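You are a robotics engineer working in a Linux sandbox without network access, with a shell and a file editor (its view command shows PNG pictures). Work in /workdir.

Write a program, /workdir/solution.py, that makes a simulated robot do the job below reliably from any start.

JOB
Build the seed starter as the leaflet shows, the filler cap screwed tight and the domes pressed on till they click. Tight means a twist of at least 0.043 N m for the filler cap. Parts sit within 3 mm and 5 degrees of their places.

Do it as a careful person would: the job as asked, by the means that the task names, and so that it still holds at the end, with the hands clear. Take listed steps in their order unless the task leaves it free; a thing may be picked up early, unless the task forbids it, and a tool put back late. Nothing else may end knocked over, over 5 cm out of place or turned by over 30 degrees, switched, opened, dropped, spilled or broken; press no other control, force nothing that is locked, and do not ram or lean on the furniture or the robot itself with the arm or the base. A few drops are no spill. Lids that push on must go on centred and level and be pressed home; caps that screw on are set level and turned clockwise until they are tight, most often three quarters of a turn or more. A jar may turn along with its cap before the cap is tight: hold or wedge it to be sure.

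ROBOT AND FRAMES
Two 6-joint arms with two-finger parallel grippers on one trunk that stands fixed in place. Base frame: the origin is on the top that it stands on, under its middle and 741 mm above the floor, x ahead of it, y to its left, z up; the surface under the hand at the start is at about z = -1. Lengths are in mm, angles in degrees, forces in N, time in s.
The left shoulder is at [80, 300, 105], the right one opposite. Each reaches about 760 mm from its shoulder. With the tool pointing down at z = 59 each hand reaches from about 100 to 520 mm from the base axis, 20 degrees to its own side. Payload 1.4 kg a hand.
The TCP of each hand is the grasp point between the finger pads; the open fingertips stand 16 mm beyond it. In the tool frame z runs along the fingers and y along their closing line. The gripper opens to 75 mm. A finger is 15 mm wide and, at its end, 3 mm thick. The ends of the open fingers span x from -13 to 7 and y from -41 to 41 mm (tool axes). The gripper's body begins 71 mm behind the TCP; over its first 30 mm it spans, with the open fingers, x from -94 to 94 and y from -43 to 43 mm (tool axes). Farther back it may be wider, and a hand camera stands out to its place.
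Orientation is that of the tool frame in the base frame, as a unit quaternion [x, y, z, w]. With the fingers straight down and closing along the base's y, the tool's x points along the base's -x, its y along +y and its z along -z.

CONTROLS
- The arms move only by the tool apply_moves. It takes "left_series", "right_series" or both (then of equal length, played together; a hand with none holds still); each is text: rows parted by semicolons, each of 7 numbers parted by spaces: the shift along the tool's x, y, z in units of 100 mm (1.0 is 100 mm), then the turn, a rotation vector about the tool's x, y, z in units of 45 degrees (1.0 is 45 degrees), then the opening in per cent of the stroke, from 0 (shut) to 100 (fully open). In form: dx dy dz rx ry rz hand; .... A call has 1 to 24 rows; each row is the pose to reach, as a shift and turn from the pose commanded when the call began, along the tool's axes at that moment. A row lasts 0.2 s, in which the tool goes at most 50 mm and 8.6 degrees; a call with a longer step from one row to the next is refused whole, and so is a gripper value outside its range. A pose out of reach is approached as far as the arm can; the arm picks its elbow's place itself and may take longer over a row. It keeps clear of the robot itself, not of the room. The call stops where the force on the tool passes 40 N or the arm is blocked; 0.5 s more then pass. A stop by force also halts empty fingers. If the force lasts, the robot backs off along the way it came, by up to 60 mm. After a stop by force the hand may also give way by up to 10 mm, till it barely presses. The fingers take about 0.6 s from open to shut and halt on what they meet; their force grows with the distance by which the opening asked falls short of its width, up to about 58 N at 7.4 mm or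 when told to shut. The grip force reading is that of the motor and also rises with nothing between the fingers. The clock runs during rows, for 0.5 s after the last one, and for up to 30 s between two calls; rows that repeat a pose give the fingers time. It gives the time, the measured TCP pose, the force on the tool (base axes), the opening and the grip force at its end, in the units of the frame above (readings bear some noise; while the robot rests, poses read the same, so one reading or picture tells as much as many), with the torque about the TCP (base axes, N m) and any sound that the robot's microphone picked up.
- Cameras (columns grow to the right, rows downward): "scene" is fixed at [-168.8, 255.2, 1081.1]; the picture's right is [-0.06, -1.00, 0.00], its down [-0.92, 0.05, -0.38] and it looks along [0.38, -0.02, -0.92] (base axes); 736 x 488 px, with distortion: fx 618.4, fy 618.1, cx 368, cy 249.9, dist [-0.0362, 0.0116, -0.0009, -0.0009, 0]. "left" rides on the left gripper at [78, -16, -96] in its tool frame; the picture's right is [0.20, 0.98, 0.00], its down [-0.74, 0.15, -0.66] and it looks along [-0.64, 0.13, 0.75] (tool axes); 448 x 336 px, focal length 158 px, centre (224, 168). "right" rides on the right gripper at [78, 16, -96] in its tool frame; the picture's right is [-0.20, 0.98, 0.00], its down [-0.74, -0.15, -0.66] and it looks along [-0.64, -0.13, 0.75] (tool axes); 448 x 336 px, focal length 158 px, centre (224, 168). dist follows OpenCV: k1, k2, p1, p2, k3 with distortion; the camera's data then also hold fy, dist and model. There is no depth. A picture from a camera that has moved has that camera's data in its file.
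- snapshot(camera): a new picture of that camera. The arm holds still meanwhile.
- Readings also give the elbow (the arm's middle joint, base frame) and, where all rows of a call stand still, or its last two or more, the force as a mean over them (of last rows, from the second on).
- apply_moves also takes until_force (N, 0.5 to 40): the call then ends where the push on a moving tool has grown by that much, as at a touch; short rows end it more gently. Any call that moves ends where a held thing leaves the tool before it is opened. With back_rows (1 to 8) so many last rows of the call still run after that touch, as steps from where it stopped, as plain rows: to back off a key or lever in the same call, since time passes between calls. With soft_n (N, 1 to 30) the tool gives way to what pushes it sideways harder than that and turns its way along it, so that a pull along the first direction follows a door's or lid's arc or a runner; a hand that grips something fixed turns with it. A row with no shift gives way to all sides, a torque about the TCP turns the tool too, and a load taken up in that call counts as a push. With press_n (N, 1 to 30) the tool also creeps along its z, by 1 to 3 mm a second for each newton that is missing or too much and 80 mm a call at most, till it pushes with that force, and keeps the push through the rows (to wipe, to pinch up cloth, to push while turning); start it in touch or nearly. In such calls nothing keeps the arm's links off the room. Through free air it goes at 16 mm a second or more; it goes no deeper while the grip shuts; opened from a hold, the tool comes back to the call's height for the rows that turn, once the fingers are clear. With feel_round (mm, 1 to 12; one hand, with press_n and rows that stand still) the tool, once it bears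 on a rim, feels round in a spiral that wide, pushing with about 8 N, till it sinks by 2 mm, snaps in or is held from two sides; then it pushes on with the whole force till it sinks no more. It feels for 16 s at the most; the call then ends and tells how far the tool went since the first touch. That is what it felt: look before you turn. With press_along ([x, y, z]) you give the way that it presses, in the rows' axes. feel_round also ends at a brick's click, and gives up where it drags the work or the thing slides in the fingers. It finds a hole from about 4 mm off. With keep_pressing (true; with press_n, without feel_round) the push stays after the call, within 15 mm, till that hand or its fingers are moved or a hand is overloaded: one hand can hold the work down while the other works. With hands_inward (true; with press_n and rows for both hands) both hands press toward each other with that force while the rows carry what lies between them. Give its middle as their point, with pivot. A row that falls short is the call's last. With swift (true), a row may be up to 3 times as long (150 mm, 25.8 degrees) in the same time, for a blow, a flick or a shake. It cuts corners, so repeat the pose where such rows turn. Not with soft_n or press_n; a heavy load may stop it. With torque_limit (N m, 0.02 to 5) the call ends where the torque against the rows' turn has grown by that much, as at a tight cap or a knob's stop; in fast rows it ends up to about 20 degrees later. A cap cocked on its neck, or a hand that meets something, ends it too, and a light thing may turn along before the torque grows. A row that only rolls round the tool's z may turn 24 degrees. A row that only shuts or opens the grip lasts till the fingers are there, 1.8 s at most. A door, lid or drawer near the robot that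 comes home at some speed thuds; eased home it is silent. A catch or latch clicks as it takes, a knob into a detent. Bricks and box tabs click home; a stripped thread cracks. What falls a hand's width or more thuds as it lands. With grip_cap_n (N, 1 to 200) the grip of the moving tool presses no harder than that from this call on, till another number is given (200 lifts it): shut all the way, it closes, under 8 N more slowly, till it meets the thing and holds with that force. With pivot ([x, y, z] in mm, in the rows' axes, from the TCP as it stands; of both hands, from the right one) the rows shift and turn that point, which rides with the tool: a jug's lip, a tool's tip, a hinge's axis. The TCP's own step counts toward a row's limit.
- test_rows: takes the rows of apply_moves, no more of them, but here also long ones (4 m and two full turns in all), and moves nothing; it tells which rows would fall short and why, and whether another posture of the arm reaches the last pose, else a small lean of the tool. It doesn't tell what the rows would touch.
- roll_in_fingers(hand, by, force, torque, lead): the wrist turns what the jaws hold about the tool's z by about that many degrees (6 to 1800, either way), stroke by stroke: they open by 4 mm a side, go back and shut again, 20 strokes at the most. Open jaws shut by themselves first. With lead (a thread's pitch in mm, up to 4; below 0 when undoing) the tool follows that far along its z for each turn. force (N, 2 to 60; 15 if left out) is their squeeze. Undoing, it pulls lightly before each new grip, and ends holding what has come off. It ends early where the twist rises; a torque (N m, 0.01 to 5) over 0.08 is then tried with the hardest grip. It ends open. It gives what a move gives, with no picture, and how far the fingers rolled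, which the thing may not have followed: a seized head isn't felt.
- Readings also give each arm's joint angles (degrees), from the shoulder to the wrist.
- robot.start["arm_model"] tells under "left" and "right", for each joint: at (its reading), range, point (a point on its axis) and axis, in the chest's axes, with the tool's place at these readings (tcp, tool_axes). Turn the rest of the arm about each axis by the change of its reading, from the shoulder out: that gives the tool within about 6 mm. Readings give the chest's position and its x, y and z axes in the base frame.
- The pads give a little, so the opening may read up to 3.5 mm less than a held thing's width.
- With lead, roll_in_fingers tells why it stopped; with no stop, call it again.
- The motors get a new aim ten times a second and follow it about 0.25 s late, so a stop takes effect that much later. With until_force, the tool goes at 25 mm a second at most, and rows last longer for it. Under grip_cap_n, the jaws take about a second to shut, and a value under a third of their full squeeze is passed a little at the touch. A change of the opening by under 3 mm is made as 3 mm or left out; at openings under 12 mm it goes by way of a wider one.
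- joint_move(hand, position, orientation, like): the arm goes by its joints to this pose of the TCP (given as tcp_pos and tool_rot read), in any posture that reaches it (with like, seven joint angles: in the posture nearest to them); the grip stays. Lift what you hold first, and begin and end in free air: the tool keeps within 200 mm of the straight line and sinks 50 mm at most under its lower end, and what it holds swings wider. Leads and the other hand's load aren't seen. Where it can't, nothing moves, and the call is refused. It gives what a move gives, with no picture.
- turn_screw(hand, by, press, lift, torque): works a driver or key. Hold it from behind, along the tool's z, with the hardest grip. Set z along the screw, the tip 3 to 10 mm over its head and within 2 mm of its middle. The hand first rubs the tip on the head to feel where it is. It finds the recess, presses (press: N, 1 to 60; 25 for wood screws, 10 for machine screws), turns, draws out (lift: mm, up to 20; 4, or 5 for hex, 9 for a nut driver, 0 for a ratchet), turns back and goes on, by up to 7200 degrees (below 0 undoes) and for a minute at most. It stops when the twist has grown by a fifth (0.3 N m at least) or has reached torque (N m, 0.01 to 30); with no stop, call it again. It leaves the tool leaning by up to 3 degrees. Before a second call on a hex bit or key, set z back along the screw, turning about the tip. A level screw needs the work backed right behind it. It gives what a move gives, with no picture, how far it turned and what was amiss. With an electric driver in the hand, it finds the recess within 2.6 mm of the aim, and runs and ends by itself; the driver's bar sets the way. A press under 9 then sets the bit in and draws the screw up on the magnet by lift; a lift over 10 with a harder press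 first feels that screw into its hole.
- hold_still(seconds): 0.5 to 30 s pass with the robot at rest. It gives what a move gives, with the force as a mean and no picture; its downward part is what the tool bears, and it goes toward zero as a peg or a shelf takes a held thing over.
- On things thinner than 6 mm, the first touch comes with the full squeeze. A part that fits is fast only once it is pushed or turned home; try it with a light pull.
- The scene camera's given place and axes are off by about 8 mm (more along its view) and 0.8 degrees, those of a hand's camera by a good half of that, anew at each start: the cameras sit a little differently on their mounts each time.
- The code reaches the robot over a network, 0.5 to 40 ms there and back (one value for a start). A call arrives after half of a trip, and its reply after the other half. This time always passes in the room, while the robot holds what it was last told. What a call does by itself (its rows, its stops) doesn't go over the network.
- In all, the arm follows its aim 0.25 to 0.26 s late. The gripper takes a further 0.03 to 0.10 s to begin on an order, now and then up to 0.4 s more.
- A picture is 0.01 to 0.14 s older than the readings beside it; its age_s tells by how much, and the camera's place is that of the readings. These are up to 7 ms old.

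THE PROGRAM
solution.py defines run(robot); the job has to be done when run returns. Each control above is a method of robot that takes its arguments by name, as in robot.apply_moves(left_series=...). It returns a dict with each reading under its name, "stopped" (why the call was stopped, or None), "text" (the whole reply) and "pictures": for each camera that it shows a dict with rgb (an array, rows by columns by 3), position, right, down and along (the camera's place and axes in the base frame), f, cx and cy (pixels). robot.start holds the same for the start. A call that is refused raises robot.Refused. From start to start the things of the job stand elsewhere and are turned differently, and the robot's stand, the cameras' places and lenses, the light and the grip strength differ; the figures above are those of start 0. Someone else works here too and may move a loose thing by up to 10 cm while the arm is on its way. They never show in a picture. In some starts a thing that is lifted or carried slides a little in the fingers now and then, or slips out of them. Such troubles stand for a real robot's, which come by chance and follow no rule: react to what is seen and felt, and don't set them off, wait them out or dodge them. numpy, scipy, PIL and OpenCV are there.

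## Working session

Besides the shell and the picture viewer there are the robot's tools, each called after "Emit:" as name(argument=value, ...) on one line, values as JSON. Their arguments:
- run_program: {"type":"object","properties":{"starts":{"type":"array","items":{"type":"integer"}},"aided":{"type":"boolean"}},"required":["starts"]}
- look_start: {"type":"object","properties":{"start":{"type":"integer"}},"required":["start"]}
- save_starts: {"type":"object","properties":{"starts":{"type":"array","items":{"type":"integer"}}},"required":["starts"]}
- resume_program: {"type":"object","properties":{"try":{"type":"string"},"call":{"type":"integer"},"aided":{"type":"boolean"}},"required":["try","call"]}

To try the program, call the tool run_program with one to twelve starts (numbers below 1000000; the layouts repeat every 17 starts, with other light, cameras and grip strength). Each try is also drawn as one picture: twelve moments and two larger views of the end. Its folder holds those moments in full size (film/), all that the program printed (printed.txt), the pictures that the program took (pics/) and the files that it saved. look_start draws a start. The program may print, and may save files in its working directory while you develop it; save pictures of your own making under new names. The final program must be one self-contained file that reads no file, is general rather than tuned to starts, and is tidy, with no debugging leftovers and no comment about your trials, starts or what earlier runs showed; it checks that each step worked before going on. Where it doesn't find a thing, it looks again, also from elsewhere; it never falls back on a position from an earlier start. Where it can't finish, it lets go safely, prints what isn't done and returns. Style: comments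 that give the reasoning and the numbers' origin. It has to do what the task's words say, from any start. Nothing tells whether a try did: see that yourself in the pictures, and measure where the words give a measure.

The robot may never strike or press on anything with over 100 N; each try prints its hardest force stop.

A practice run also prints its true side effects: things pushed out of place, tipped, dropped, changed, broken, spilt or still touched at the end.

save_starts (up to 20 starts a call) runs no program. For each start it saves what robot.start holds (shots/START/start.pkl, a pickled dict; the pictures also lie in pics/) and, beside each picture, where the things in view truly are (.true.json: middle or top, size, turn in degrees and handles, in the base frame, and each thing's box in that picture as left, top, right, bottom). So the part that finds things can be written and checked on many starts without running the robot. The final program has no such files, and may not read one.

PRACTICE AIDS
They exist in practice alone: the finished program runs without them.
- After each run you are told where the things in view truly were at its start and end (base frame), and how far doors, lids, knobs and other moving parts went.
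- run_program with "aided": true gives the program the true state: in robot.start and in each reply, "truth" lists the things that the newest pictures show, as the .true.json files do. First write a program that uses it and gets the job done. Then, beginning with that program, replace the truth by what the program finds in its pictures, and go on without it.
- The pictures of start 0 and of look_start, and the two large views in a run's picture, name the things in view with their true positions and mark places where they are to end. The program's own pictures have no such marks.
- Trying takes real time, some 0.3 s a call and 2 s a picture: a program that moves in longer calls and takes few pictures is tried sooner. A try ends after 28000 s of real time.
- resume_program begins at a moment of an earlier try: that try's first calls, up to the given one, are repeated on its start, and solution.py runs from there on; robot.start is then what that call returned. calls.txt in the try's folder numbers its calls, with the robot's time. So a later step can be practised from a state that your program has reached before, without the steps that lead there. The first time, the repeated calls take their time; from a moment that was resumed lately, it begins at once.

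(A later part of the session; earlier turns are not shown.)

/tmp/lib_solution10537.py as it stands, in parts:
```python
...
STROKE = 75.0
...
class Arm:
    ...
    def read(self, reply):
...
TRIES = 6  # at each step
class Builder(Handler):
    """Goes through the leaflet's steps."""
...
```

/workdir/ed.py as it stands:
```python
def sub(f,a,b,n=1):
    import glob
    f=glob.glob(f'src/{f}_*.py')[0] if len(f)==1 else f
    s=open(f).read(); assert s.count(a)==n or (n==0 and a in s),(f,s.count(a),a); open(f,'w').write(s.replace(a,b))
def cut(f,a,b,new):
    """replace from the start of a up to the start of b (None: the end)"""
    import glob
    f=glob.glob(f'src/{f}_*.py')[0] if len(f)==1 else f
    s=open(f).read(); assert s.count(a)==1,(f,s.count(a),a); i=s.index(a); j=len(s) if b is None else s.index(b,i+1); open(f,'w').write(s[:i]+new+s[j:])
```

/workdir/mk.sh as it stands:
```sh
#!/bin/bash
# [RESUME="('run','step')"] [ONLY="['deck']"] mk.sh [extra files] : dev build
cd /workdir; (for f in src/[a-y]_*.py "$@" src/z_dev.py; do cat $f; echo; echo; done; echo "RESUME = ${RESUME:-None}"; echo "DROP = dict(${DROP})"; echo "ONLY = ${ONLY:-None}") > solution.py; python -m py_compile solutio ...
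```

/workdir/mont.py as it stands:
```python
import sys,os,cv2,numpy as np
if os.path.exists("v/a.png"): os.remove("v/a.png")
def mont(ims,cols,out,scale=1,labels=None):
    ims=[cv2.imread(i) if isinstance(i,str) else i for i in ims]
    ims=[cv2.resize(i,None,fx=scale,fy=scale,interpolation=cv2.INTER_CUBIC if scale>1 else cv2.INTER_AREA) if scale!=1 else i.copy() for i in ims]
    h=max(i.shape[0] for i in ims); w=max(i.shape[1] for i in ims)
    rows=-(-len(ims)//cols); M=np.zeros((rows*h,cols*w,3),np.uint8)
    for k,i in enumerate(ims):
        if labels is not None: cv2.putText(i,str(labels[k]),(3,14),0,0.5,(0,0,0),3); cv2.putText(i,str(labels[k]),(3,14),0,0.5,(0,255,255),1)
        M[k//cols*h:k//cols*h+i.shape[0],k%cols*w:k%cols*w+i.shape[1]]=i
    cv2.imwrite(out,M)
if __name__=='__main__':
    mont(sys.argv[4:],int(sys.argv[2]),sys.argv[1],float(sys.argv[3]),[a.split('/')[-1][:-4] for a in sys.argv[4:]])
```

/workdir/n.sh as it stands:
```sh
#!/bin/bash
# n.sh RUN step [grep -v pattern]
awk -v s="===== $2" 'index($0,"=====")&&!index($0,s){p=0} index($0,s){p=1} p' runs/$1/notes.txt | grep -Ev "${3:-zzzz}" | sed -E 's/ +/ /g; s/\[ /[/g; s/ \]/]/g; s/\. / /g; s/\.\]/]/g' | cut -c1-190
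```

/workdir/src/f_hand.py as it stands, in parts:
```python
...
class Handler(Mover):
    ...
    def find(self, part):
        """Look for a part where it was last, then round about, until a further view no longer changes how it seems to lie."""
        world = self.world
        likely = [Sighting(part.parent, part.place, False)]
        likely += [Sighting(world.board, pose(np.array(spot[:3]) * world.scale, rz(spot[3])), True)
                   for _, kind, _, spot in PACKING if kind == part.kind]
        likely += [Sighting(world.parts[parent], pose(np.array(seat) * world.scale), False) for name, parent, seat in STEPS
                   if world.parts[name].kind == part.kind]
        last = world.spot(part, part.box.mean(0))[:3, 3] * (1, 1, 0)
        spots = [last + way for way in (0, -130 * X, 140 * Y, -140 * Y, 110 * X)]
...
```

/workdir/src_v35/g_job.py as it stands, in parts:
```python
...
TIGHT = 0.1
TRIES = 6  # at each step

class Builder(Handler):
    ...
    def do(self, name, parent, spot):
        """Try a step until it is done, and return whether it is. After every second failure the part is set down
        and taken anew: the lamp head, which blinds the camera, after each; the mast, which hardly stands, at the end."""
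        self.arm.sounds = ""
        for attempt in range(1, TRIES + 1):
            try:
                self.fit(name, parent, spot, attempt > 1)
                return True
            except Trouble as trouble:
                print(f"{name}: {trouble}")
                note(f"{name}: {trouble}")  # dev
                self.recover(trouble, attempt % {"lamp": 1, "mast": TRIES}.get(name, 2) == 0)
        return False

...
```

```bash
cd /workdir && python - <<'P'
import glob,numpy as np
R=[l.split() for f in sorted(glob.glob('/tmp/wide_*')) for l in open(f)]
for k in 'pump deck cap basket pellet dome mast lamp'.split():
    A=np.array([[float(v) for v in r[3:13]] for r in R if r[2]==k and not (k=='basket' and '63' in r[0])])
    print(k,len(A),'shown',np.percentile(A[:,0],[0,10,50]),'match',np.percentile(A[:,1],[0,5,25,50]).round(2),'gain',np.percentile(A[:,3]-A[:,2],[50,90,100]).round(2))
for r in R:
    if float(r[6])-float(r[5])>0.1 and not (r[2]=='basket' and '63' in r[0] and int(r[1])>66): print(*r)
P
grep pump /tmp/wide_035_start56.txt | head -14
```

```text
pump 113 shown [30.  43.4 61. ] match [0.31 0.4  0.5  0.58] gain [0.05 0.13 0.23]
deck 81 shown [214. 421. 514.] match [0.55 0.61 0.73 0.76] gain [0.01 0.03 0.15]
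cap 81 shown [34. 35. 37.] match [0.7  0.82 0.9  0.94] gain [0.11 0.18 0.23]
basket 132 shown [123. 135. 140.] match [0.62 0.65 0.69 0.71] gain [0.03 0.06 0.09]
pellet 133 shown [54. 55. 57.] match [0.76 0.82 0.87 0.91] gain [0.06 0.11 0.16]
dome 165 shown [23. 40. 43.] match [0.66 0.74 0.79 0.84] gain [0.03 0.07 0.12]
mast 48 shown [33. 37. 44.] match [0.73 0.74 0.79 0.83] gain [0.02 0.08 0.11]
lamp 55 shown [180.  199.6 223. ] match [0.59 0.65 0.71 0.74] gain [0.03 0.09 0.14]
035_start53 10 pump 70 0.72 0.83 0.94 -0.8 0.5 3.6 0.0 -3.6 2.6 | 0 0 4 | -86.0 -85 -88
035_start53 12 pump 51 0.39 0.48 0.62 8.0 1.2 0.4 2.8 -15.3 3.3 | 0 0 16 | -86.0 -86 -89
035_start53 31 cap 37 0.86 1.05 1.20 -2.6 0.1 1.1 -1.4 6.2 -0.5 | 0 0 7 | -86.0 -86 -85
035_start53 33 cap 37 0.93 1.09 1.22 -3.1 0.9 2.4 2.3 3.8 -0.9 | 0 0 5 | -162.0 -161 -161
035_start53 34 cap 36 0.93 1.12 1.25 -3.2 0.1 2.6 -1.7 4.8 -2.0 | 0 0 5 | -163.0 -163 -160
035_start53 35 cap 36 0.96 1.15 1.33 -4.0 0.4 3.9 1.0 5.3 -9.3 | 2 3 8 | -163.0 -163 -154
035_start53 68 pellet 54 0.88 0.96 1.08 -3.9 0.3 6.0 -0.7 -0.6 2.7 | 1 1 2 | -41.0 -41 -44
035_start53 69 pellet 54 0.89 0.97 1.08 -3.7 0.4 5.2 -0.3 -0.1 4.1 | 1 1 1 | -40.0 -41 -45
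035_start53 82 pellet 55 0.91 1.00 1.16 -6.2 0.6 8.7 -0.8 1.5 -0.1 | 1 1 1 | -26.0 -26 -26
035_start54 11 pump 66 0.63 0.53 0.76 4.4 -0.7 16.3 -6.1 -30.6 -2.7 | 0 0 31 | -83.0 -84 -77
035_start54 23 deck 548 0.55 1.02 1.17 0.8 0.2 -0.1 0.8 -2.3 -0.0 | 2 0 2 | -83.0 -84 -83
035_start54 24 deck 548 0.56 1.05 1.19 0.4 0.2 0.1 0.8 -2.1 -0.1 | 2 0 2 | -83.0 -84 -84
035_start54 26 deck 547 0.61 1.04 1.16 0.8 0.1 0.1 0.6 -2.2 -0.1 | 1 2 1 | -83.0 -84 -84
035_start54 30 cap 37 0.89 1.16 1.27 -2.0 0.1 1.1 -1.7 6.2 0.1 | 1 0 6 | -84.0 -83 -83
035_start54 76 pellet 58 0.90 1.03 1.19 -2.3 0.9 4.0 1.0 -0.1 8.6 | 1 0 1 | -22.0 -24 -33
035_start54 77 pellet 58 0.89 1.06 1.18 -2.7 0.8 4.4 -0.3 0.3 0.3 | 0 0 1 | -22.0 -24 -24
035_start54 83 pellet 58 0.92 1.10 1.26 -2.7 0.5 4.7 -0.2 -0.3 7.8 | 0 0 2 | -22.0 -25 -32
035_start55 11 pump 60 0.59 0.60 0.73 10.5 1.6 2.8 2.4 -27.1 1.5 | 1 1 28 | -96.0 -96 -98
035_start55 29 cap 39 0.71 1.12 1.25 -1.6 0.1 0.2 -0.7 6.8 -1.0 | 1 1 8 | -112.0 -111 -110
035_start55 30 cap 39 0.71 1.12 1.24 -2.2 0.0 1.0 -1.1 6.4 -0.2 | 1 0 7 | -112.0 -111 -111
035_start55 31 cap 39 0.71 1.11 1.25 -1.1 0.1 -0.5 0.7 6.8 -1.2 | 1 0 7 | -112.0 -111 -110
035_start55 32 cap 39 0.70 1.07 1.22 -1.0 0.0 -0.8 -1.0 6.2 0.1 | 2 2 8 | -112.0 -111 -111
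035_start55 63 pellet 60 0.86 0.96 1.07 -2.9 0.5 5.2 -0.6 -0.2 1.6 | 0 0 1 | -36.0 -36 -38
035_start55 64 pellet 60 0.88 0.98 1.09 -2.6 0.1 4.8 -1.4 -0.0 0.1 | 0 0 2 | -36.0 -36 -36
035_start55 77 pellet 59 0.91 1.05 1.19 -3.1 0.5 5.1 -0.9 0.2 -3.3 | 1 1 1 | -51.0 -51 -48
035_start55 78 pellet 60 0.90 1.08 1.19 -2.6 0.4 4.5 0.3 0.1 7.0 | 0 0 1 | -51.0 -51 -58
035_start55 99 dome 45 0.84 0.92 1.04 -1.9 -0.2 4.3 -2.7 -4.3 -3.0 | 0 1 6 | -96.0 -96 -93
035_start56 11 pump 60 0.66 0.59 0.73 5.9 -0.5 15.4 -3.2 -31.7 0.7 | 1 1 31 | -90.0 -85 -81
035_start56 12 pump 54 0.51 0.49 0.60 1.3 -0.0 0.0 -0.3 -0.4 7.2 | 2 0 1 | -89.0 -85 -92
035_start56 13 pump 56 0.52 0.51 0.73 6.5 0.2 6.5 -1.8 -19.3 3.5 | 2 1 20 | -90.0 -85 -86
035_start56 14 pump 38 0.51 0.45 0.63 -0.4 -0.3 0.6 -1.0 3.5 6.1 | 1 1 5 | -90.0 -85 -91
035_start56 16 pump 53 0.51 0.48 0.61 0.4 0.2 0.4 -0.0 0.5 7.0 | 2 0 0 | -89.0 -85 -92
035_start56 18 pump 36 0.51 0.47 0.59 0.8 -0.1 -0.2 -0.6 0.4 5.6 | 1 1 2 | -90.0 -86 -91
035_start56 33 pump 77 0.50 0.59 0.73 -0.2 0.5 1.1 1.0 -3.9 -0.4 | 3 0 4 | -86.0 -85 -84
035_start56 34 pump 75 0.51 0.63 0.76 0.1 0.3 1.2 0.7 -4.2 0.5 | 4 1 5 | -86.0 -85 -85
035_start56 38 pump 75 0.50 0.58 0.68 -2.5 0.3 0.4 -0.0 4.5 -1.6 | 2 1 5 | -86.0 -85 -84
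035_start57 11 pump 56 0.69 0.62 0.73 7.4 1.8 7.6 0.0 -26.8 1.4 | 0 1 27 | -91.0 -91 -92
035_start57 32 cap 36 0.82 1.04 1.19 -2.9 -0.0 2.0 -2.8 6.8 -2.0 | 1 1 6 | -91.0 -91 -88
035_start57 33 cap 36 0.94 1.07 1.22 -2.2 0.1 1.4 -1.8 5.4 -1.1 | 0 0 6 | -167.0 -166 -165
035_start57 34 cap 36 0.96 1.10 1.30 -2.3 0.7 1.4 0.3 5.9 -7.8 | 0 0 6 | -167.0 -166 -159
035_start57 35 cap 36 0.95 1.08 1.28 -2.3 -0.1 1.0 -0.5 6.2 -2.8 | 1 0 6 | -165.0 -164 -161
035_start57 36 cap 35 0.96 1.12 1.31 -2.5 -0.1 1.4 -1.1 6.7 -3.2 | 1 2 9 | -165.0 -164 -161
035_start57 37 cap 35 0.94 1.13 1.30 -2.5 0.9 1.6 1.7 5.1 1.8 | 1 0 6 | -167.0 -166 -168
035_start57 38 cap 35 0.96 1.12 1.29 -2.9 0.3 2.2 1.3 4.1 5.3 | 1 0 4 | -167.0 -167 -172
035_start57 39 cap 35 0.96 1.14 1.31 -1.9 0.2 1.0 -2.3 4.7 -0.7 | 1 2 7 | -167.0 -167 -166
035_start57 40 cap 35 0.95 1.14 1.30 -2.5 0.4 2.0 0.5 4.1 -1.2 | 1 0 4 | -167.0 -166 -165
035_start57 41 cap 35 0.94 1.17 1.30 -1.8 0.2 1.2 -1.4 4.1 -1.1 | 1 1 4 | -168.0 -167 -166
035_start57 42 cap 35 0.96 1.19 1.31 -1.8 0.3 0.7 0.9 4.6 -1.3 | 2 4 8 | -165.0 -164 -163
035_start57 75 pellet 57 0.86 0.99 1.10 -3.1 0.6 5.8 1.0 0.2 8.5 | 0 0 1 | -30.0 -31 -40
035_start57 88 pellet 58 0.84 1.02 1.12 -2.7 0.0 1.8 -2.3 -1.4 -8.0 | 1 0 1 | -91.0 -91 -83
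035_start57 89 pellet 56 0.92 1.11 1.22 -3.6 0.3 5.8 -0.2 0.6 3.1 | 2 2 2 | -46.0 -47 -50
035_start58 11 pump 62 0.49 0.54 0.67 3.1 0.3 6.7 -1.2 -11.4 -0.4 | 3 1 11 | -87.0 -89 -89
035_start58 17 pump 38 0.50 0.48 0.62 -1.1 0.6 -4.0 2.3 4.4 1.6 | 6 1 5 | -87.0 -89 -91
035_start58 34 cap 41 0.83 1.16 1.26 -0.7 -0.2 -1.1 -1.4 7.0 7.2 | 0 0 7 | -89.0 -89 -96
035_start58 38 cap 40 0.96 1.25 1.37 -1.6 0.1 0.8 0.7 4.1 -1.4 | 2 2 6 | -164.0 -165 -163
035_start58 71 pellet 61 0.92 1.05 1.17 -2.3 0.1 4.0 -1.1 -0.1 -2.5 | 1 0 1 | -28.0 -29 -27
035_start59 44 cap 38 0.84 1.04 1.21 -4.2 0.1 3.6 -1.2 6.0 0.7 | 0 0 6 | -94.0 -94 -94
035_start59 45 cap 37 0.94 1.05 1.21 -3.4 0.3 2.4 -0.3 5.5 -6.0 | 0 1 6 | 176.0 176 -178
035_start59 46 cap 38 0.88 1.11 1.26 -1.9 0.2 1.0 1.6 4.8 -4.7 | 0 0 5 | 176.0 176 -179
035_start59 47 cap 37 0.94 1.12 1.27 -3.7 0.6 3.2 -1.2 4.8 -6.1 | 1 1 5 | 176.0 177 -177
035_start59 48 cap 37 0.97 1.13 1.32 -3.6 0.5 2.8 0.8 5.8 -5.8 | 2 3 8 | 176.0 177 -177
035_start59 88 pellet 58 0.91 1.02 1.14 -5.0 1.2 6.6 0.7 1.3 3.9 | 1 0 1 | -35.0 -34 -38
035_start59 95 pellet 59 0.88 0.98 1.12 -3.6 1.0 5.3 0.2 -1.1 1.9 | 0 0 1 | -50.0 -49 -51
035_start59 96 pellet 59 0.91 1.02 1.14 -3.2 0.8 4.9 0.0 0.2 0.8 | 0 0 1 | -51.0 -49 -50
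035_start60 11 pump 61 0.61 0.61 0.78 12.0 -0.7 6.1 -2.7 -33.7 -2.0 | 0 0 34 | -90.0 -90 -88
035_start60 17 pump 45 0.40 0.42 0.53 -3.6 0.1 3.2 -1.7 16.5 -4.2 | 2 2 19 | -89.0 -90 -86
035_start60 35 cap 35 0.87 1.03 1.14 -2.2 0.3 0.6 -0.5 6.6 0.9 | 0 0 7 | -89.0 -89 -90
035_start60 36 cap 35 0.95 1.09 1.23 -2.0 0.1 0.4 -0.5 5.1 -0.7 | 1 0 5 | -180.0 -180 -179
035_start60 37 cap 36 0.96 1.16 1.29 -2.3 0.3 0.9 0.5 4.8 0.3 | 1 1 4 | -180.0 -180 -180
035_start60 38 cap 36 0.95 1.17 1.28 -1.8 0.2 0.6 0.1 4.2 -0.0 | 1 0 4 | 179.0 179 179
035_start60 39 cap 36 0.97 1.17 1.31 -3.4 0.2 2.6 -0.6 4.3 -1.7 | 2 2 6 | 179.0 179 -179
035_start60 74 pellet 55 0.83 0.97 1.07 -4.0 0.6 5.8 -0.6 0.8 -2.7 | 1 3 2 | -30.0 -30 -27
035_start60 81 pellet 56 0.94 1.05 1.19 -4.6 0.5 6.4 -0.2 0.1 2.5 | 1 1 1 | -30.0 -29 -32
035_start60 82 pellet 56 0.93 1.08 1.19 -4.6 0.5 6.2 0.6 0.7 7.1 | 1 1 0 | -31.0 -30 -37
035_start61 11 pump 62 0.63 0.62 0.76 8.7 -0.1 7.3 -3.0 -29.9 -1.0 | 1 1 31 | -91.0 -91 -89
035_start61 33 cap 39 0.85 1.06 1.21 -2.7 0.5 2.1 -0.2 7.1 3.4 | 0 0 7 | -91.0 -90 -93
035_start61 34 cap 39 0.94 1.12 1.26 -1.8 -0.2 1.1 0.3 5.3 -3.5 | 0 0 5 | 179.0 179 -177
035_start61 35 cap 40 0.97 1.17 1.35 -2.4 0.5 1.5 1.1 5.4 -5.5 | 0 0 5 | 179.0 180 -175
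035_start61 36 cap 39 0.97 1.16 1.34 -2.4 -0.3 2.0 -2.6 5.2 1.0 | 0 0 6 | 180.0 -180 179
035_start61 37 cap 39 0.97 1.21 1.35 -2.1 -0.1 1.1 1.1 4.1 0.8 | 2 3 7 | -180.0 -179 -180
035_start62 11 pump 55 0.44 0.50 0.62 -1.6 0.6 1.6 -2.8 -8.3 0.2 | 1 1 9 | -84.0 -85 -85
035_start62 12 pump 55 0.47 0.48 0.61 9.0 0.5 1.1 3.9 -12.9 4.3 | 0 0 14 | -84.0 -84 -88
035_start62 13 pump 53 0.46 0.49 0.64 7.4 1.1 1.9 2.9 -12.9 4.7 | 1 1 13 | -84.0 -85 -89
035_start62 26 cap 39 0.91 1.13 1.28 -2.7 -0.0 2.1 -2.4 6.5 -1.5 | 0 0 7 | -84.0 -84 -82
035_start62 28 cap 39 0.90 1.15 1.26 -1.8 -0.2 1.4 -1.8 3.4 -4.3 | 0 0 4 | -160.0 -160 -155
035_start62 29 cap 39 0.91 1.18 1.30 -1.9 0.5 1.6 0.7 5.1 -5.9 | 1 0 5 | -159.0 -159 -153
035_start62 30 cap 39 0.94 1.19 1.35 -2.2 0.2 1.7 -0.8 5.7 -4.4 | 2 2 8 | -159.0 -160 -155
035_start62 32 cap 39 0.93 1.16 1.27 -1.6 0.2 1.0 0.2 5.3 -5.0 | 1 0 5 | -157.0 -157 -152
035_start62 82 pellet 61 0.88 0.95 1.11 -2.9 0.3 2.1 -1.3 -1.6 -1.7 | 1 1 1 | -84.0 -84 -82
035_start62 83 pellet 58 0.94 1.13 1.23 -2.4 0.5 4.0 -0.6 0.6 -1.8 | 1 2 1 | -39.0 -40 -38
035_start63 10 pump 77 0.80 0.89 1.01 -5.0 0.2 5.8 0.0 2.5 1.0 | 1 1 2 | -87.0 -86 -87
035_start63 11 pump 77 0.56 0.61 0.72 3.3 -0.7 6.8 -2.2 -18.5 -2.2 | 1 1 19 | -87.0 -87 -83
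035_start63 28 cap 41 0.86 1.08 1.31 5.7 -0.3 4.1 -2.4 -28.2 -1.0 | 0 0 28 | -87.0 -86 -84
035_start63 30 cap 41 0.91 1.12 1.23 -2.2 0.9 1.7 3.7 3.9 -6.0 | 1 0 5 | -162.0 -162 -156
035_start63 31 cap 41 0.95 1.17 1.33 -2.2 -0.3 1.1 -0.4 5.4 -0.8 | 1 1 6 | -162.0 -161 -160
035_start63 32 cap 41 0.96 1.16 1.34 -2.5 -0.2 1.5 -0.3 5.8 -0.8 | 2 2 8 | -161.0 -160 -160
035_start63 34 cap 41 0.92 1.15 1.27 -1.7 -0.0 0.3 1.3 5.8 -0.0 | 1 1 6 | -162.0 -161 -161
035_start63 65 basket 148 0.51 0.78 1.02 6.0 0.2 -3.8 2.9 -5.6 1.6 | 28 1 6 | -69.0 -24 -25
035_start63 66 basket 147 0.47 0.81 1.11 5.9 -0.1 5.5 -1.2 -22.5 1.3 | 30 1 23 | -11.0 34 30
035_start64 13 pump 41 0.74 0.72 0.83 0.4 0.9 0.1 1.1 -3.0 1.4 | 1 0 4 | -86.0 -86 -88
035_start64 20 pump 30 0.67 0.58 0.74 2.7 0.1 -2.4 3.2 1.9 3.8 | 2 2 4 | -86.0 -87 -91
035_start64 119 dome 41 0.82 0.91 1.02 -2.0 -0.5 1.8 -2.2 5.2 1.4 | 2 2 8 | 64.0 64 63
035_start64 131 mast 45 0.85 0.72 0.83 0.9 1.0 4.9 -1.6 4.5 -3.6 | 0 0 4 | -87.0 -88 -84
035_start64 144 lamp 223 0.59 0.65 0.79 1.5 -0.0 -1.6 -0.1 0.6 -0.0 | 3 0 1 | -87.0 -87 -87
035_start56 10 pump 72 0.90 0.95 1.04 -3.0 0.6 4.8 0.0 -0.1 0.2 | 0 2 2 | -85.0 -84 -85
035_start56 11 pump 60 0.66 0.59 0.73 5.9 -0.5 15.4 -3.2 -31.7 0.7 | 1 1 31 | -90.0 -85 -81
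035_start56 12 pump 54 0.51 0.49 0.60 1.3 -0.0 0.0 -0.3 -0.4 7.2 | 2 0 1 | -89.0 -85 -92
035_start56 13 pump 56 0.52 0.51 0.73 6.5 0.2 6.5 -1.8 -19.3 3.5 | 2 1 20 | -90.0 -85 -86
035_start56 14 pump 38 0.51 0.45 0.63 -0.4 -0.3 0.6 -1.0 3.5 6.1 | 1 1 5 | -90.0 -85 -91
035_start56 15 pump 71 0.75 0.79 0.82 -2.8 0.0 3.4 -0.5 1.5 2.7 | 1 0 2 | -89.0 -85 -87
035_start56 16 pump 53 0.51 0.48 0.61 0.4 0.2 0.4 -0.0 0.5 7.0 | 2 0 0 | -89.0 -85 -92
035_start56 17 pump 54 0.56 0.53 0.63 0.7 0.0 0.5 -0.8 -0.8 5.6 | 2 1 2 | -90.0 -86 -91
035_start56 18 pump 36 0.51 0.47 0.59 0.8 -0.1 -0.2 -0.6 0.4 5.6 | 1 1 2 | -90.0 -86 -91
035_start56 19 pump 70 0.80 0.84 0.94 -3.4 0.2 3.6 -0.5 1.8 3.9 | 2 1 1 | -53.0 -50 -53
035_start56 24 pump 77 0.84 1.00 1.06 -4.0 -0.5 4.4 -1.2 1.5 -1.3 | 1 2 1 | -50.0 -49 -48
035_start56 25 pump 78 0.75 0.78 0.83 9.1 -1.2 12.8 -2.5 -25.6 -1.6 | 2 0 26 | -86.0 -85 -82
035_start56 26 pump 78 0.68 0.69 0.72 -2.8 -0.5 2.0 -0.7 1.6 1.3 | 2 0 2 | -86.0 -85 -86
035_start56 27 pump 77 0.72 0.74 0.75 -2.6 0.1 1.9 -0.2 1.3 -2.3 | 0 1 0 | -86.0 -85 -83
```

```bash
cd /workdir && for f in /tmp/wide_035*; do echo -n "$f: "; grep pump $f | awk '{printf "%d(%d,%s) ", $20-$19, $16-$15, $5}' | cut -c1-200; echo; done; for r in runs/035_* runs/027_* runs/025_*; do echo -n "$(basename $r): "; ./n.sh $(basename $r) pump 'zzz' | grep -E 'probe|lowered|pushed' | awk '{printf "%s%s ", substr($2,1,2), $3}'; echo; done
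```

```text
/tmp/wide_035_start53.txt: 1(0,0.72) 1(0,0.51) 0(0,0.39) 0(1,0.54) 0(0,0.53) 

/tmp/wide_035_start54.txt: -1(0,0.80) -1(0,0.63) -2(0,0.64) -1(1,0.61) -1(0,0.67) 

/tmp/wide_035_start55.txt: 0(0,0.91) 0(0,0.59) 0(0,0.45) 0(1,0.44) 0(-1,0.40) 

/tmp/wide_035_start56.txt: 1(2,0.90) 5(0,0.66) 4(-2,0.51) 5(-1,0.52) 5(0,0.51) 4(-1,0.75) 4(-2,0.51) 4(-1,0.56) 4(0,0.51) 3(-1,0.80) 1(1,0.84) 1(-2,0.75) 1(-2,0.68) 1(1,0.72) 1(0,0.62) 0(1,0.70) 0(0,0.66) 1(0,0.69) 1(-1,0.62) 1

/tmp/wide_035_start57.txt: 0(0,0.92) 0(1,0.69) 0(0,0.55) 0(0,0.53) 0(0,0.46) 

/tmp/wide_035_start58.txt: 0(0,0.84) -2(-2,0.49) -2(-2,0.55) -2(-1,0.50) -2(-1,0.31) -2(3,0.58) -2(-2,0.39) -2(-5,0.50) -2(-6,0.41) -2(-5,0.59) -2(-5,0.66) 

/tmp/wide_035_start59.txt: 1(0,0.90) 1(0,0.59) 0(0,0.49) 0(1,0.47) -1(-1,0.44) 

/tmp/wide_035_start60.txt: 0(0,0.92) 0(0,0.61) -1(0,0.51) -1(0,0.51) -1(-1,0.40) 0(0,0.49) -1(1,0.47) -1(0,0.40) 

/tmp/wide_035_start61.txt: 0(0,0.95) 0(0,0.63) -1(-1,0.45) 0(0,0.43) 0(-1,0.34) 0(-1,0.50) -1(1,0.49) 0(-1,0.35) 

/tmp/wide_035_start62.txt: -1(1,0.77) -1(0,0.44) 0(0,0.47) -1(0,0.46) -1(0,0.54) 

/tmp/wide_035_start63.txt: 1(0,0.80) 0(0,0.56) 0(0,0.51) 0(0,0.50) 0(1,0.54) 

/tmp/wide_035_start64.txt: -1(0,0.86) -1(0,0.65) 0(0,0.72) 0(-1,0.74) 0(0,0.68) -1(-1,0.73) 0(0,0.54) 0(0,0.75) 0(0,0.73) -1(0,0.58) -1(0,0.67) 

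035_start53: pr-5.11 lo1.98 pu1.86 
035_start54: pr-5.06 lo1.09 
035_start55: pr-5.20 lo-0.27 
035_start56: pr-3.09 lo4.02 pu4.24 pr-2.76 lo3.82 pu3.69 pr-4.05 lo3.58 pu3.45 pr0.73 pr0.41 pr0.16 pr-1.34 pr-0.07 pr-0.33 pr1.75 pr-5.16 lo2.34 pu2.06 
035_start57: pr-5.28 lo0.27 
035_start58: pr-0.66 pr-2.48 pr-4.49 lo3.26 pu0.78 
035_start59: pr-3.22 lo-0.59 
035_start60: pr-1.97 pr-5.53 lo-0.62 
035_start61: pr-2.38 pr-4.43 lo0.88 
035_start62: pr-6.18 lo1.05 
035_start63: pr-4.96 lo0.28 
035_start64: pr-2.32 pr-2.09 pr-6.98 lo0.75 
027_start43: pr-6.46 lo-0.26 
027_start44: pr-2.01 pr-1.74 pr-5.31 lo0.67 
027_start46: pr-2.11 pr-5.72 lo1.00 
027_start48: pr-2.95 lo-0.13 
027_start49: pr0.85 pr-5.26 lo1.95 pu1.99 
027_start50: pr-5.92 lo-0.41 
027_start51: pr-2.97 lo-0.08 
027_start52: pr-3.38 lo-1.13 
025_start36: pr-2.51 pr-3.22 lo-0.19 
025_start37: pr-4.37 lo0.06 
025_start38: pr-6.50 lo-0.66 
025_start39: pr-2.59 pr-4.84 lo0.50 
025_start40: pr-2.53 pr-2.63 pr-4.57 lo-0.23 
025_start41: pr-5.94 lo0.68 
025_start42: pr-1.88 pr-0.94 pr-2.26 pr-6.36 lo0.43 
025_start45: pr-3.13 lo-0.19 
```

```bash
cd /workdir && python ov.py 035_start56 10-13 -z 1.6 -k 2; cat ov.py | head -40
```

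```text
"""ov.py RUN n n n [-z scale] [-c x0,y0,x1,y1] [-raw] [-k cols]: overlays of looks"""
import sys,glob,pickle,cv2,numpy as np
from mont import mont
def load(run): return pickle.load(open(glob.glob(f'runs/{run}*/log.pkl' if '_' not in run else f'runs/{run}/log.pkl')[0],'rb'))
if __name__=='__main__':
    a=sys.argv[1:]
    def opt(k,d):
        if k in a: i=a.index(k); v=a[i+1]; del a[i:i+2]; return v
        return d
    z=float(opt('-z',1)); c=list(map(int,opt('-c','0,0,448,336').split(','))); raw='-raw' in a and not a.remove('-raw')
    cols=int(opt('-k',max(1,int(1400/((c[2]-c[0])*z)))))
    V=[x for x in load(a[0])[1] if x['name']=='snapshot']; ims=[]; ns=[]
    for n in a[1:]: ns+=list(range(int(n.split('-')[0]),int(n.split('-')[-1])+1))
    ns=[n for n in ns if n<=len(V)]
    for n in ns:
        x=V[n-1]; im=list(x['o']['pictures'].values())[0]['rgb'][::-1,::-1,::-1][c[1]:c[3],c[0]:c[2]]
        im=cv2.resize(np.ascontiguousarray(im),None,fx=z,fy=z,interpolation=cv2.INTER_CUBIC)
        im=np.clip(255*(im/255.)**0.8,0,255).astype('u1')
        if 'px' in x and not raw:
            for p,s in zip((np.array([447,335])-x['px']-c[:2]+.5)*z-.5,x['state']):
                if abs(p).max()<3000: cv2.circle(im,tuple(np.round(p).astype(int).tolist()),int(z>=3),[(0,0,255),(0,255,0),(255,0,255),(255,255,0)][s],-1)
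        ims.append(im)
    mont(ims,min(cols,len(ims)),'v/a.png',1,ns)
```

```bash
cd /workdir && python ov.py 035_start56 10-13 -z 4 -c 150,70,320,220 -k 2; cp v/a.png v/b.png; python ov.py 035_start61 10-13 -z 4 -c 150,70,320,220 -k 2
```

```text
(no output)
```

View /workdir/v/b.png

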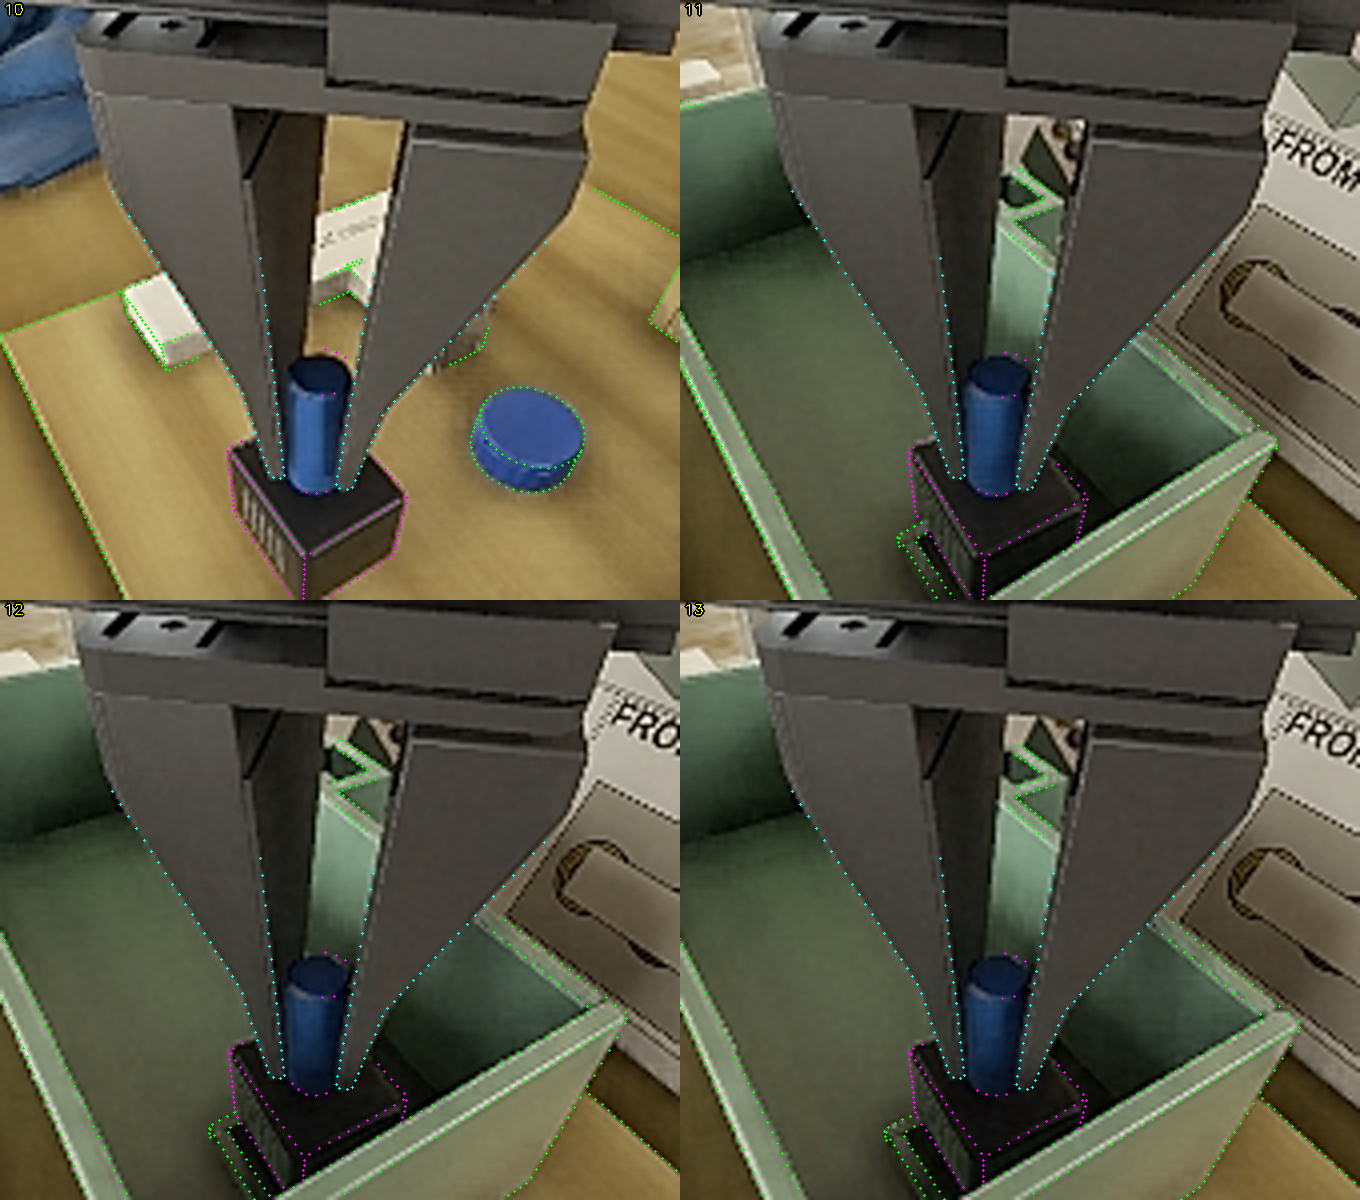

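```bash
cd /workdir && cat > /tmp/e.py <<'P'
from ed import *
sub('f','''"""Look for a part where it was last, then round about, until a further view no longer changes how it seems to lie."""''','''"""Look for a part where it was last, then round about, until a further view confirms how it lies."""''')
sub('g','TRIES = 6  # at each step','''TRIES = 8  # at each step
# After how many failed tries a part is set down and taken anew, if not two. The black pump hardly
# shows inside the tank, the lamp head blinds the camera, and the mast hardly stands by itself.
RETAKE = {"pump": 1, "lamp": 1, "mast": TRIES}''')
sub('g','''        """Try a step until it is done, and return whether it is. After every second failure the part is set down
        and taken anew: the lamp head, which blinds the camera, after each; the mast, which hardly stands, at the end."""''','''        """Try a step until it is done, and return whether it is."""''')
sub('g','{"lamp": 1, "mast": TRIES}.get(name, 2)','RETAKE.get(name, 2)')
P
PYTHONPATH=. python /tmp/e.py; RESUME="('035_start63','purple basket')" ONLY="['basket']" ./mk.sh; grep ===== runs/035_start63/notes.txt | head
```

```text
[15] ===== pump call 15
[52] ===== deck call 52
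[79] ===== cap call 79
[182] ===== yellow basket call 182
[206] ===== purple basket call 206
[219] ===== purple basket call 219
[239] ===== purple basket call 239
[295] ===== purple basket call 295
[344] ===== purple basket call 344
[353] ===== purple basket call 353
```

Emit:
resume_program(try="035_start63", call=206, aided=true)

```text
start 63: the program ran to its end; ended at 453 s after 49 calls; force stops 0; side effects: none; picture: runs/036_start63/film.png
truly, at the start (base frame, mm): mini pump middle [188.0, 602.0, 36.0], turned -87.0 degrees; pod deck middle [210.0, 424.0, 21.0], turned -87.0 degrees; yellow pod basket middle [209.0, 249.0, 34.0], turned -87.0 degrees; peat pellet middle [298.0, 254.0, 34.0], turned -87.0 degrees; purple pod basket middle [212.0, 186.0, 34.0], turned -87.0 degrees; peat pellet middle [302.0, 192.0, 34.0], turned -87.0 degrees; peat pellet middle [305.0, 129.0, 34.0], turned -87.0 degrees; lamp mast middle [377.0, 613.0, 101.0], turned -87.0 degrees; lamp head middle [277.0, 696.0, 19.0], turned -177.0 degrees; filler cap middle [273.0, 607.0, 13.0], turned -87.0 degrees; pod dome middle [388.0, 259.0, 21.0], turned -87.0 degrees; pod dome middle [391.0, 197.0, 21.0], turned -87.0 degrees; pod dome middle [395.0, 134.0, 21.0], turned -87.0 degrees; planter tank middle [356.0, 432.0, 42.0], turned -87.0 degrees; potting board middle [293.0, 429.0, 22.0], turned -87.0 degrees; linen napkin middle [344.0, -91.0, 14.0], its own corners [[364.0, -75.0, -2.0], [387.0, -171.0, 1.0], [407.0, -165.0, 19.0], [349.0, 43.0, -2.0]], 28% lying open
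truly, at the end (base frame, mm): pod deck middle [345.0, 432.0, 86.0], turned -87.0 degrees; yellow pod basket middle [340.0, 516.0, 70.0], turned -146.0 degrees; peat pellet middle [298.0, 254.0, 34.0], turned -87.0 degrees; purple pod basket middle [342.0, 456.0, 70.0], turned 48.0 degrees; peat pellet middle [302.0, 192.0, 34.0], turned -87.0 degrees; orange pod basket middle [346.0, 397.0, 70.0], turned 18.0 degrees; lamp mast middle [377.0, 613.0, 101.0], turned -87.0 degrees; lamp head middle [277.0, 696.0, 19.0], turned -177.0 degrees; filler cap middle [350.0, 342.0, 97.0], turned -50.0 degrees; linen napkin middle [344.0, -91.0, 14.0], its own corners [[364.0, -75.0, -2.0], [387.0, -171.0, 1.0], [407.0, -165.0, 19.0], [349.0, 43.0, -2.0]], 28% lying open; guest tray leaflet middle [593.0, -105.0, 130.0], turned -87.0 degrees; planter tank middle [356.0, 432.0, 42.0], turned -87.0 degrees; potting board middle [293.0, 429.0, 22.0], turned -87.0 degrees; blue shorts middle [188.0, 1019.0, 24.0], its own corners (two of the hem, then the upper outer ends) [[110.0, 1042.0, -1.0], [286.0, 1060.0, -1.0], [178.0, 1014.0, 19.0], [167.0, 1043.0, 26.0]], the middle of its top edge [115.0, 1055.0, 22.0], 21% lying open; seed starter leaflet middle [553.0, 486.0, 130.0], turned -88.0 degrees
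The seed starter is built.
49 calls 14 pics 147 s cpu 9
```

```bash
cd /workdir && cat > /tmp/late.py <<'P'
_fit0 = Builder.fit
def _late_fit(b, name, *a):
    if not hasattr(b, 'late'):
        b.late = True; b.arm.read(b.arm.robot.r.start); b.arm.aim = b.arm.q.copy(); b.arm.aim_known = False
        b.arm.opening = STROKE; b.world.parts[name].lost = True
    return _fit0(b, name, *a)
Builder.fit = _late_fit
P
RESUME="('035_start63','purple basket')" ONLY="['purple basket']" ./mk.sh /tmp/late.py; grep -c EXTRA runs/036_start63/notes.txt
```

```text
0
```

Emit:
resume_program(try="035_start63", call=219, aided=true)

```text
start 63: the program ran to its end; ended at 737 s after 116 calls; force stops 0; side effects: none; picture: runs/037_start63/film.png
truly, at the start (base frame, mm): mini pump middle [188.0, 602.0, 36.0], turned -87.0 degrees; pod deck middle [210.0, 424.0, 21.0], turned -87.0 degrees; yellow pod basket middle [209.0, 249.0, 34.0], turned -87.0 degrees; peat pellet middle [298.0, 254.0, 34.0], turned -87.0 degrees; purple pod basket middle [212.0, 186.0, 34.0], turned -87.0 degrees; peat pellet middle [302.0, 192.0, 34.0], turned -87.0 degrees; peat pellet middle [305.0, 129.0, 34.0], turned -87.0 degrees; lamp mast middle [377.0, 613.0, 101.0], turned -87.0 degrees; lamp head middle [277.0, 696.0, 19.0], turned -177.0 degrees; filler cap middle [273.0, 607.0, 13.0], turned -87.0 degrees; pod dome middle [388.0, 259.0, 21.0], turned -87.0 degrees; pod dome middle [391.0, 197.0, 21.0], turned -87.0 degrees; pod dome middle [395.0, 134.0, 21.0], turned -87.0 degrees; planter tank middle [356.0, 432.0, 42.0], turned -87.0 degrees; potting board middle [293.0, 429.0, 22.0], turned -87.0 degrees; linen napkin middle [344.0, -91.0, 14.0], its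 own corners [[364.0, -75.0, -2.0], [387.0, -171.0, 1.0], [407.0, -165.0, 19.0], [349.0, 43.0, -2.0]], 28% lying open
truly, at the end (base frame, mm): mini pump middle [349.0, 348.0, 42.0], turned -87.0 degrees; pod deck middle [345.0, 432.0, 86.0], turned -87.0 degrees; yellow pod basket middle [340.0, 516.0, 70.0], turned -146.0 degrees; peat pellet middle [298.0, 254.0, 34.0], turned -86.0 degrees; purple pod basket middle [344.0, 456.0, 70.0], turned -75.0 degrees; peat pellet middle [302.0, 192.0, 34.0], turned -87.0 degrees; orange pod basket middle [216.0, 124.0, 34.0], turned -87.0 degrees; lamp mast middle [377.0, 613.0, 101.0], turned -87.0 degrees; lamp head middle [277.0, 696.0, 19.0], turned -177.0 degrees; filler cap middle [350.0, 342.0, 97.0], turned -50.0 degrees; pod dome middle [388.0, 259.0, 21.0], turned -87.0 degrees; linen napkin middle [344.0, -91.0, 14.0], its own corners [[364.0, -75.0, -2.0], [387.0, -171.0, 1.0], [407.0, -165.0, 19.0], [349.0, 43.0, -2.0]], 28% lying open; guest tray leaflet middle [593.0, -105.0, 130.0], turned -87.0 degrees; planter tank middle [356.0, 432.0, 42.0], turned -87.0 degrees; potting board middle [293.0, 429.0, 22.0], turned -87.0 degrees; blue shorts middle [188.0, 1019.0, 24.0], its own corners (two of the hem, then the upper outer ends) [[110.0, 1042.0, -1.0], [286.0, 1060.0, -1.0], [178.0, 1014.0, 19.0], [167.0, 1043.0, 26.0]], the middle of its top edge [115.0, 1055.0, 22.0], 21% lying open
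purple basket: there is no way to take the purple basket
purple basket: there is no way to take the purple basket
purple basket: the move was cut short: left hand out of reach, approached as far as the arm can
purple basket: the move was cut short: left hand out of reach, approached as far as the arm can
purple basket: the move was cut short: left hand out of reach, approached as far as the arm can
purple basket: the move was cut short: left hand out of reach, approached as far as the arm can
The seed starter is built.
116 calls 35 pics 508 s cpu 196
```

```bash
cd /workdir && grep -vE 'guess|settle' runs/037_start63/notes.txt | cut -c1-170 | head -70
```

```text
[0] ===== purple basket call 206
[3] look#1 0.83
[5] look#2 0.82
[5] sighted 0 board [120.5 339.6  18.8] 71 83 True
[7] look#3 0.71
[7] route by None
[9] look#4 0.70 lamp:30/0.13/0.30
[11] look#5 0.84
[11] sighted 1 board [120.2 346.8  10.3] 71 82 True
[14] look#6 0.82
[14] sighted 2 board [120.  346.2  10.3] 71 84 True
[14] purple basket: there is no way to take the purple basket
[16] ===== purple basket call 222
[19] look#7 0.83
[21] look#8 0.82
[21] sighted 0 board [119.6 347.7  10.3] 71 81 True
[24] look#9 0.73
[24] route by None
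[26] look#10 0.84
[26] sighted 1 board [121.9 350.9  18.2] 73 99 False
[28] look#11 0.82
[28] sighted 2 board [120.3 347.7  10.3] 71 82 True
[30] look#12 0.86
[30] sighted 2 board [120.6 346.6  10.3] 71 84 True
[32] look#13 0.83 | err [ 1.3 -2.2  0.2] true 122 344 16 tilt 74 yaw -139
[32] at deck 259.02 0.86 0.78
[35] look#14 0.83 | err [ 1.3 -2.2  0.2] true 122 344 16 tilt 74 yaw -139
[35] at deck 305.35 0.87 0.77
[35] purple basket: there is no way to take the purple basket
[37] ===== purple basket call 243
[39] look#15 0.82
[41] look#16 0.82
[41] sighted 0 board [119.7 347.8  10.3] 71 82 True
[43] EXTRA apply_moves {'left hand out of reach, approached as far as the arm can': "row 7 (row 7: the arm would meet the robot's body; short by 3.0 mm and 1.0 degrees)"}
[43] purple basket: the move was cut short: left hand out of reach, approached as far as the arm can
[46] ===== purple basket call 252
[49] look#17 0.83
[51] look#18 0.82
[51] sighted 0 board [122.  351.   18.2] 73 98 False
[53] EXTRA apply_moves {'left hand out of reach, approached as far as the arm can': "row 4 (row 4: the arm would meet the robot's body; short by 4.0 mm and 2.0 degrees)"}
[53] purple basket: the move was cut short: left hand out of reach, approached as far as the arm can
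[56] ===== purple basket call 262
[59] look#19 0.83
[61] look#20 0.81
[61] sighted 0 board [122.9 352.3  20.4] 73 100 False
[64] look#21 0.73
[64] route by None
[66] look#22 0.85
[66] sighted 1 board [121.6 350.7  17.6] 73 101 False
[69] look#23 0.78 | err [1.5 2.2 6.9] true 122 344 16 tilt 74 yaw -139
[69] at deck 257.38 0.86 0.79
[72] look#24 0.82 | err [1.5 2.4 6.9] true 122 344 16 tilt 74 yaw -139
[72] at deck 306.62 0.88 0.78
[72] turn round 40.49 [180.  586.2] -86.11 0.01 [-5.3  3.1 46.7] 50.00
[74] look#25 0.80 | err [1.4 1.4 6.8] true 122 344 16 tilt 74 yaw -139
[74] at purple basket 124.21 0.69 0.98
[76] look#26 0.71 | err [1.4 1.3 6.9] true 122 344 16 tilt 74 yaw -139
[76] at purple basket 135.84 0.65 0.96
[80] look#27 0.77 purple basket:90/0.84/0.90 | err [0.7 0.1 6.1] true 123 343 66 tilt 74 yaw -138
[80] in hand [ 0.3  0.1 -0.2 -0.3  0.4  0.4] 45.50
[80] route by None
[81] EXTRA apply_moves {'left hand out of reach, approached as far as the arm can': "row 5 (row 5: the arm would meet the robot's body; short by 6.0 mm and 3.0 degrees)"}
[81] purple basket: the move was cut short: left hand out of reach, approached as far as the arm can
[81] further the pose is out of reach
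[81] further the pose is out of reach
[81] further the pose is out of reach
[81] ===== purple basket call 287
[81] route by None
[83] EXTRA apply_moves {'left hand out of reach, approached as far as the arm can': "row 5 (row 5: the arm would meet the robot's body; short by 4.0 mm and 2.0 degrees)"}
[83] purple basket: the move was cut short: left hand out of reach, approached as far as the arm can
```

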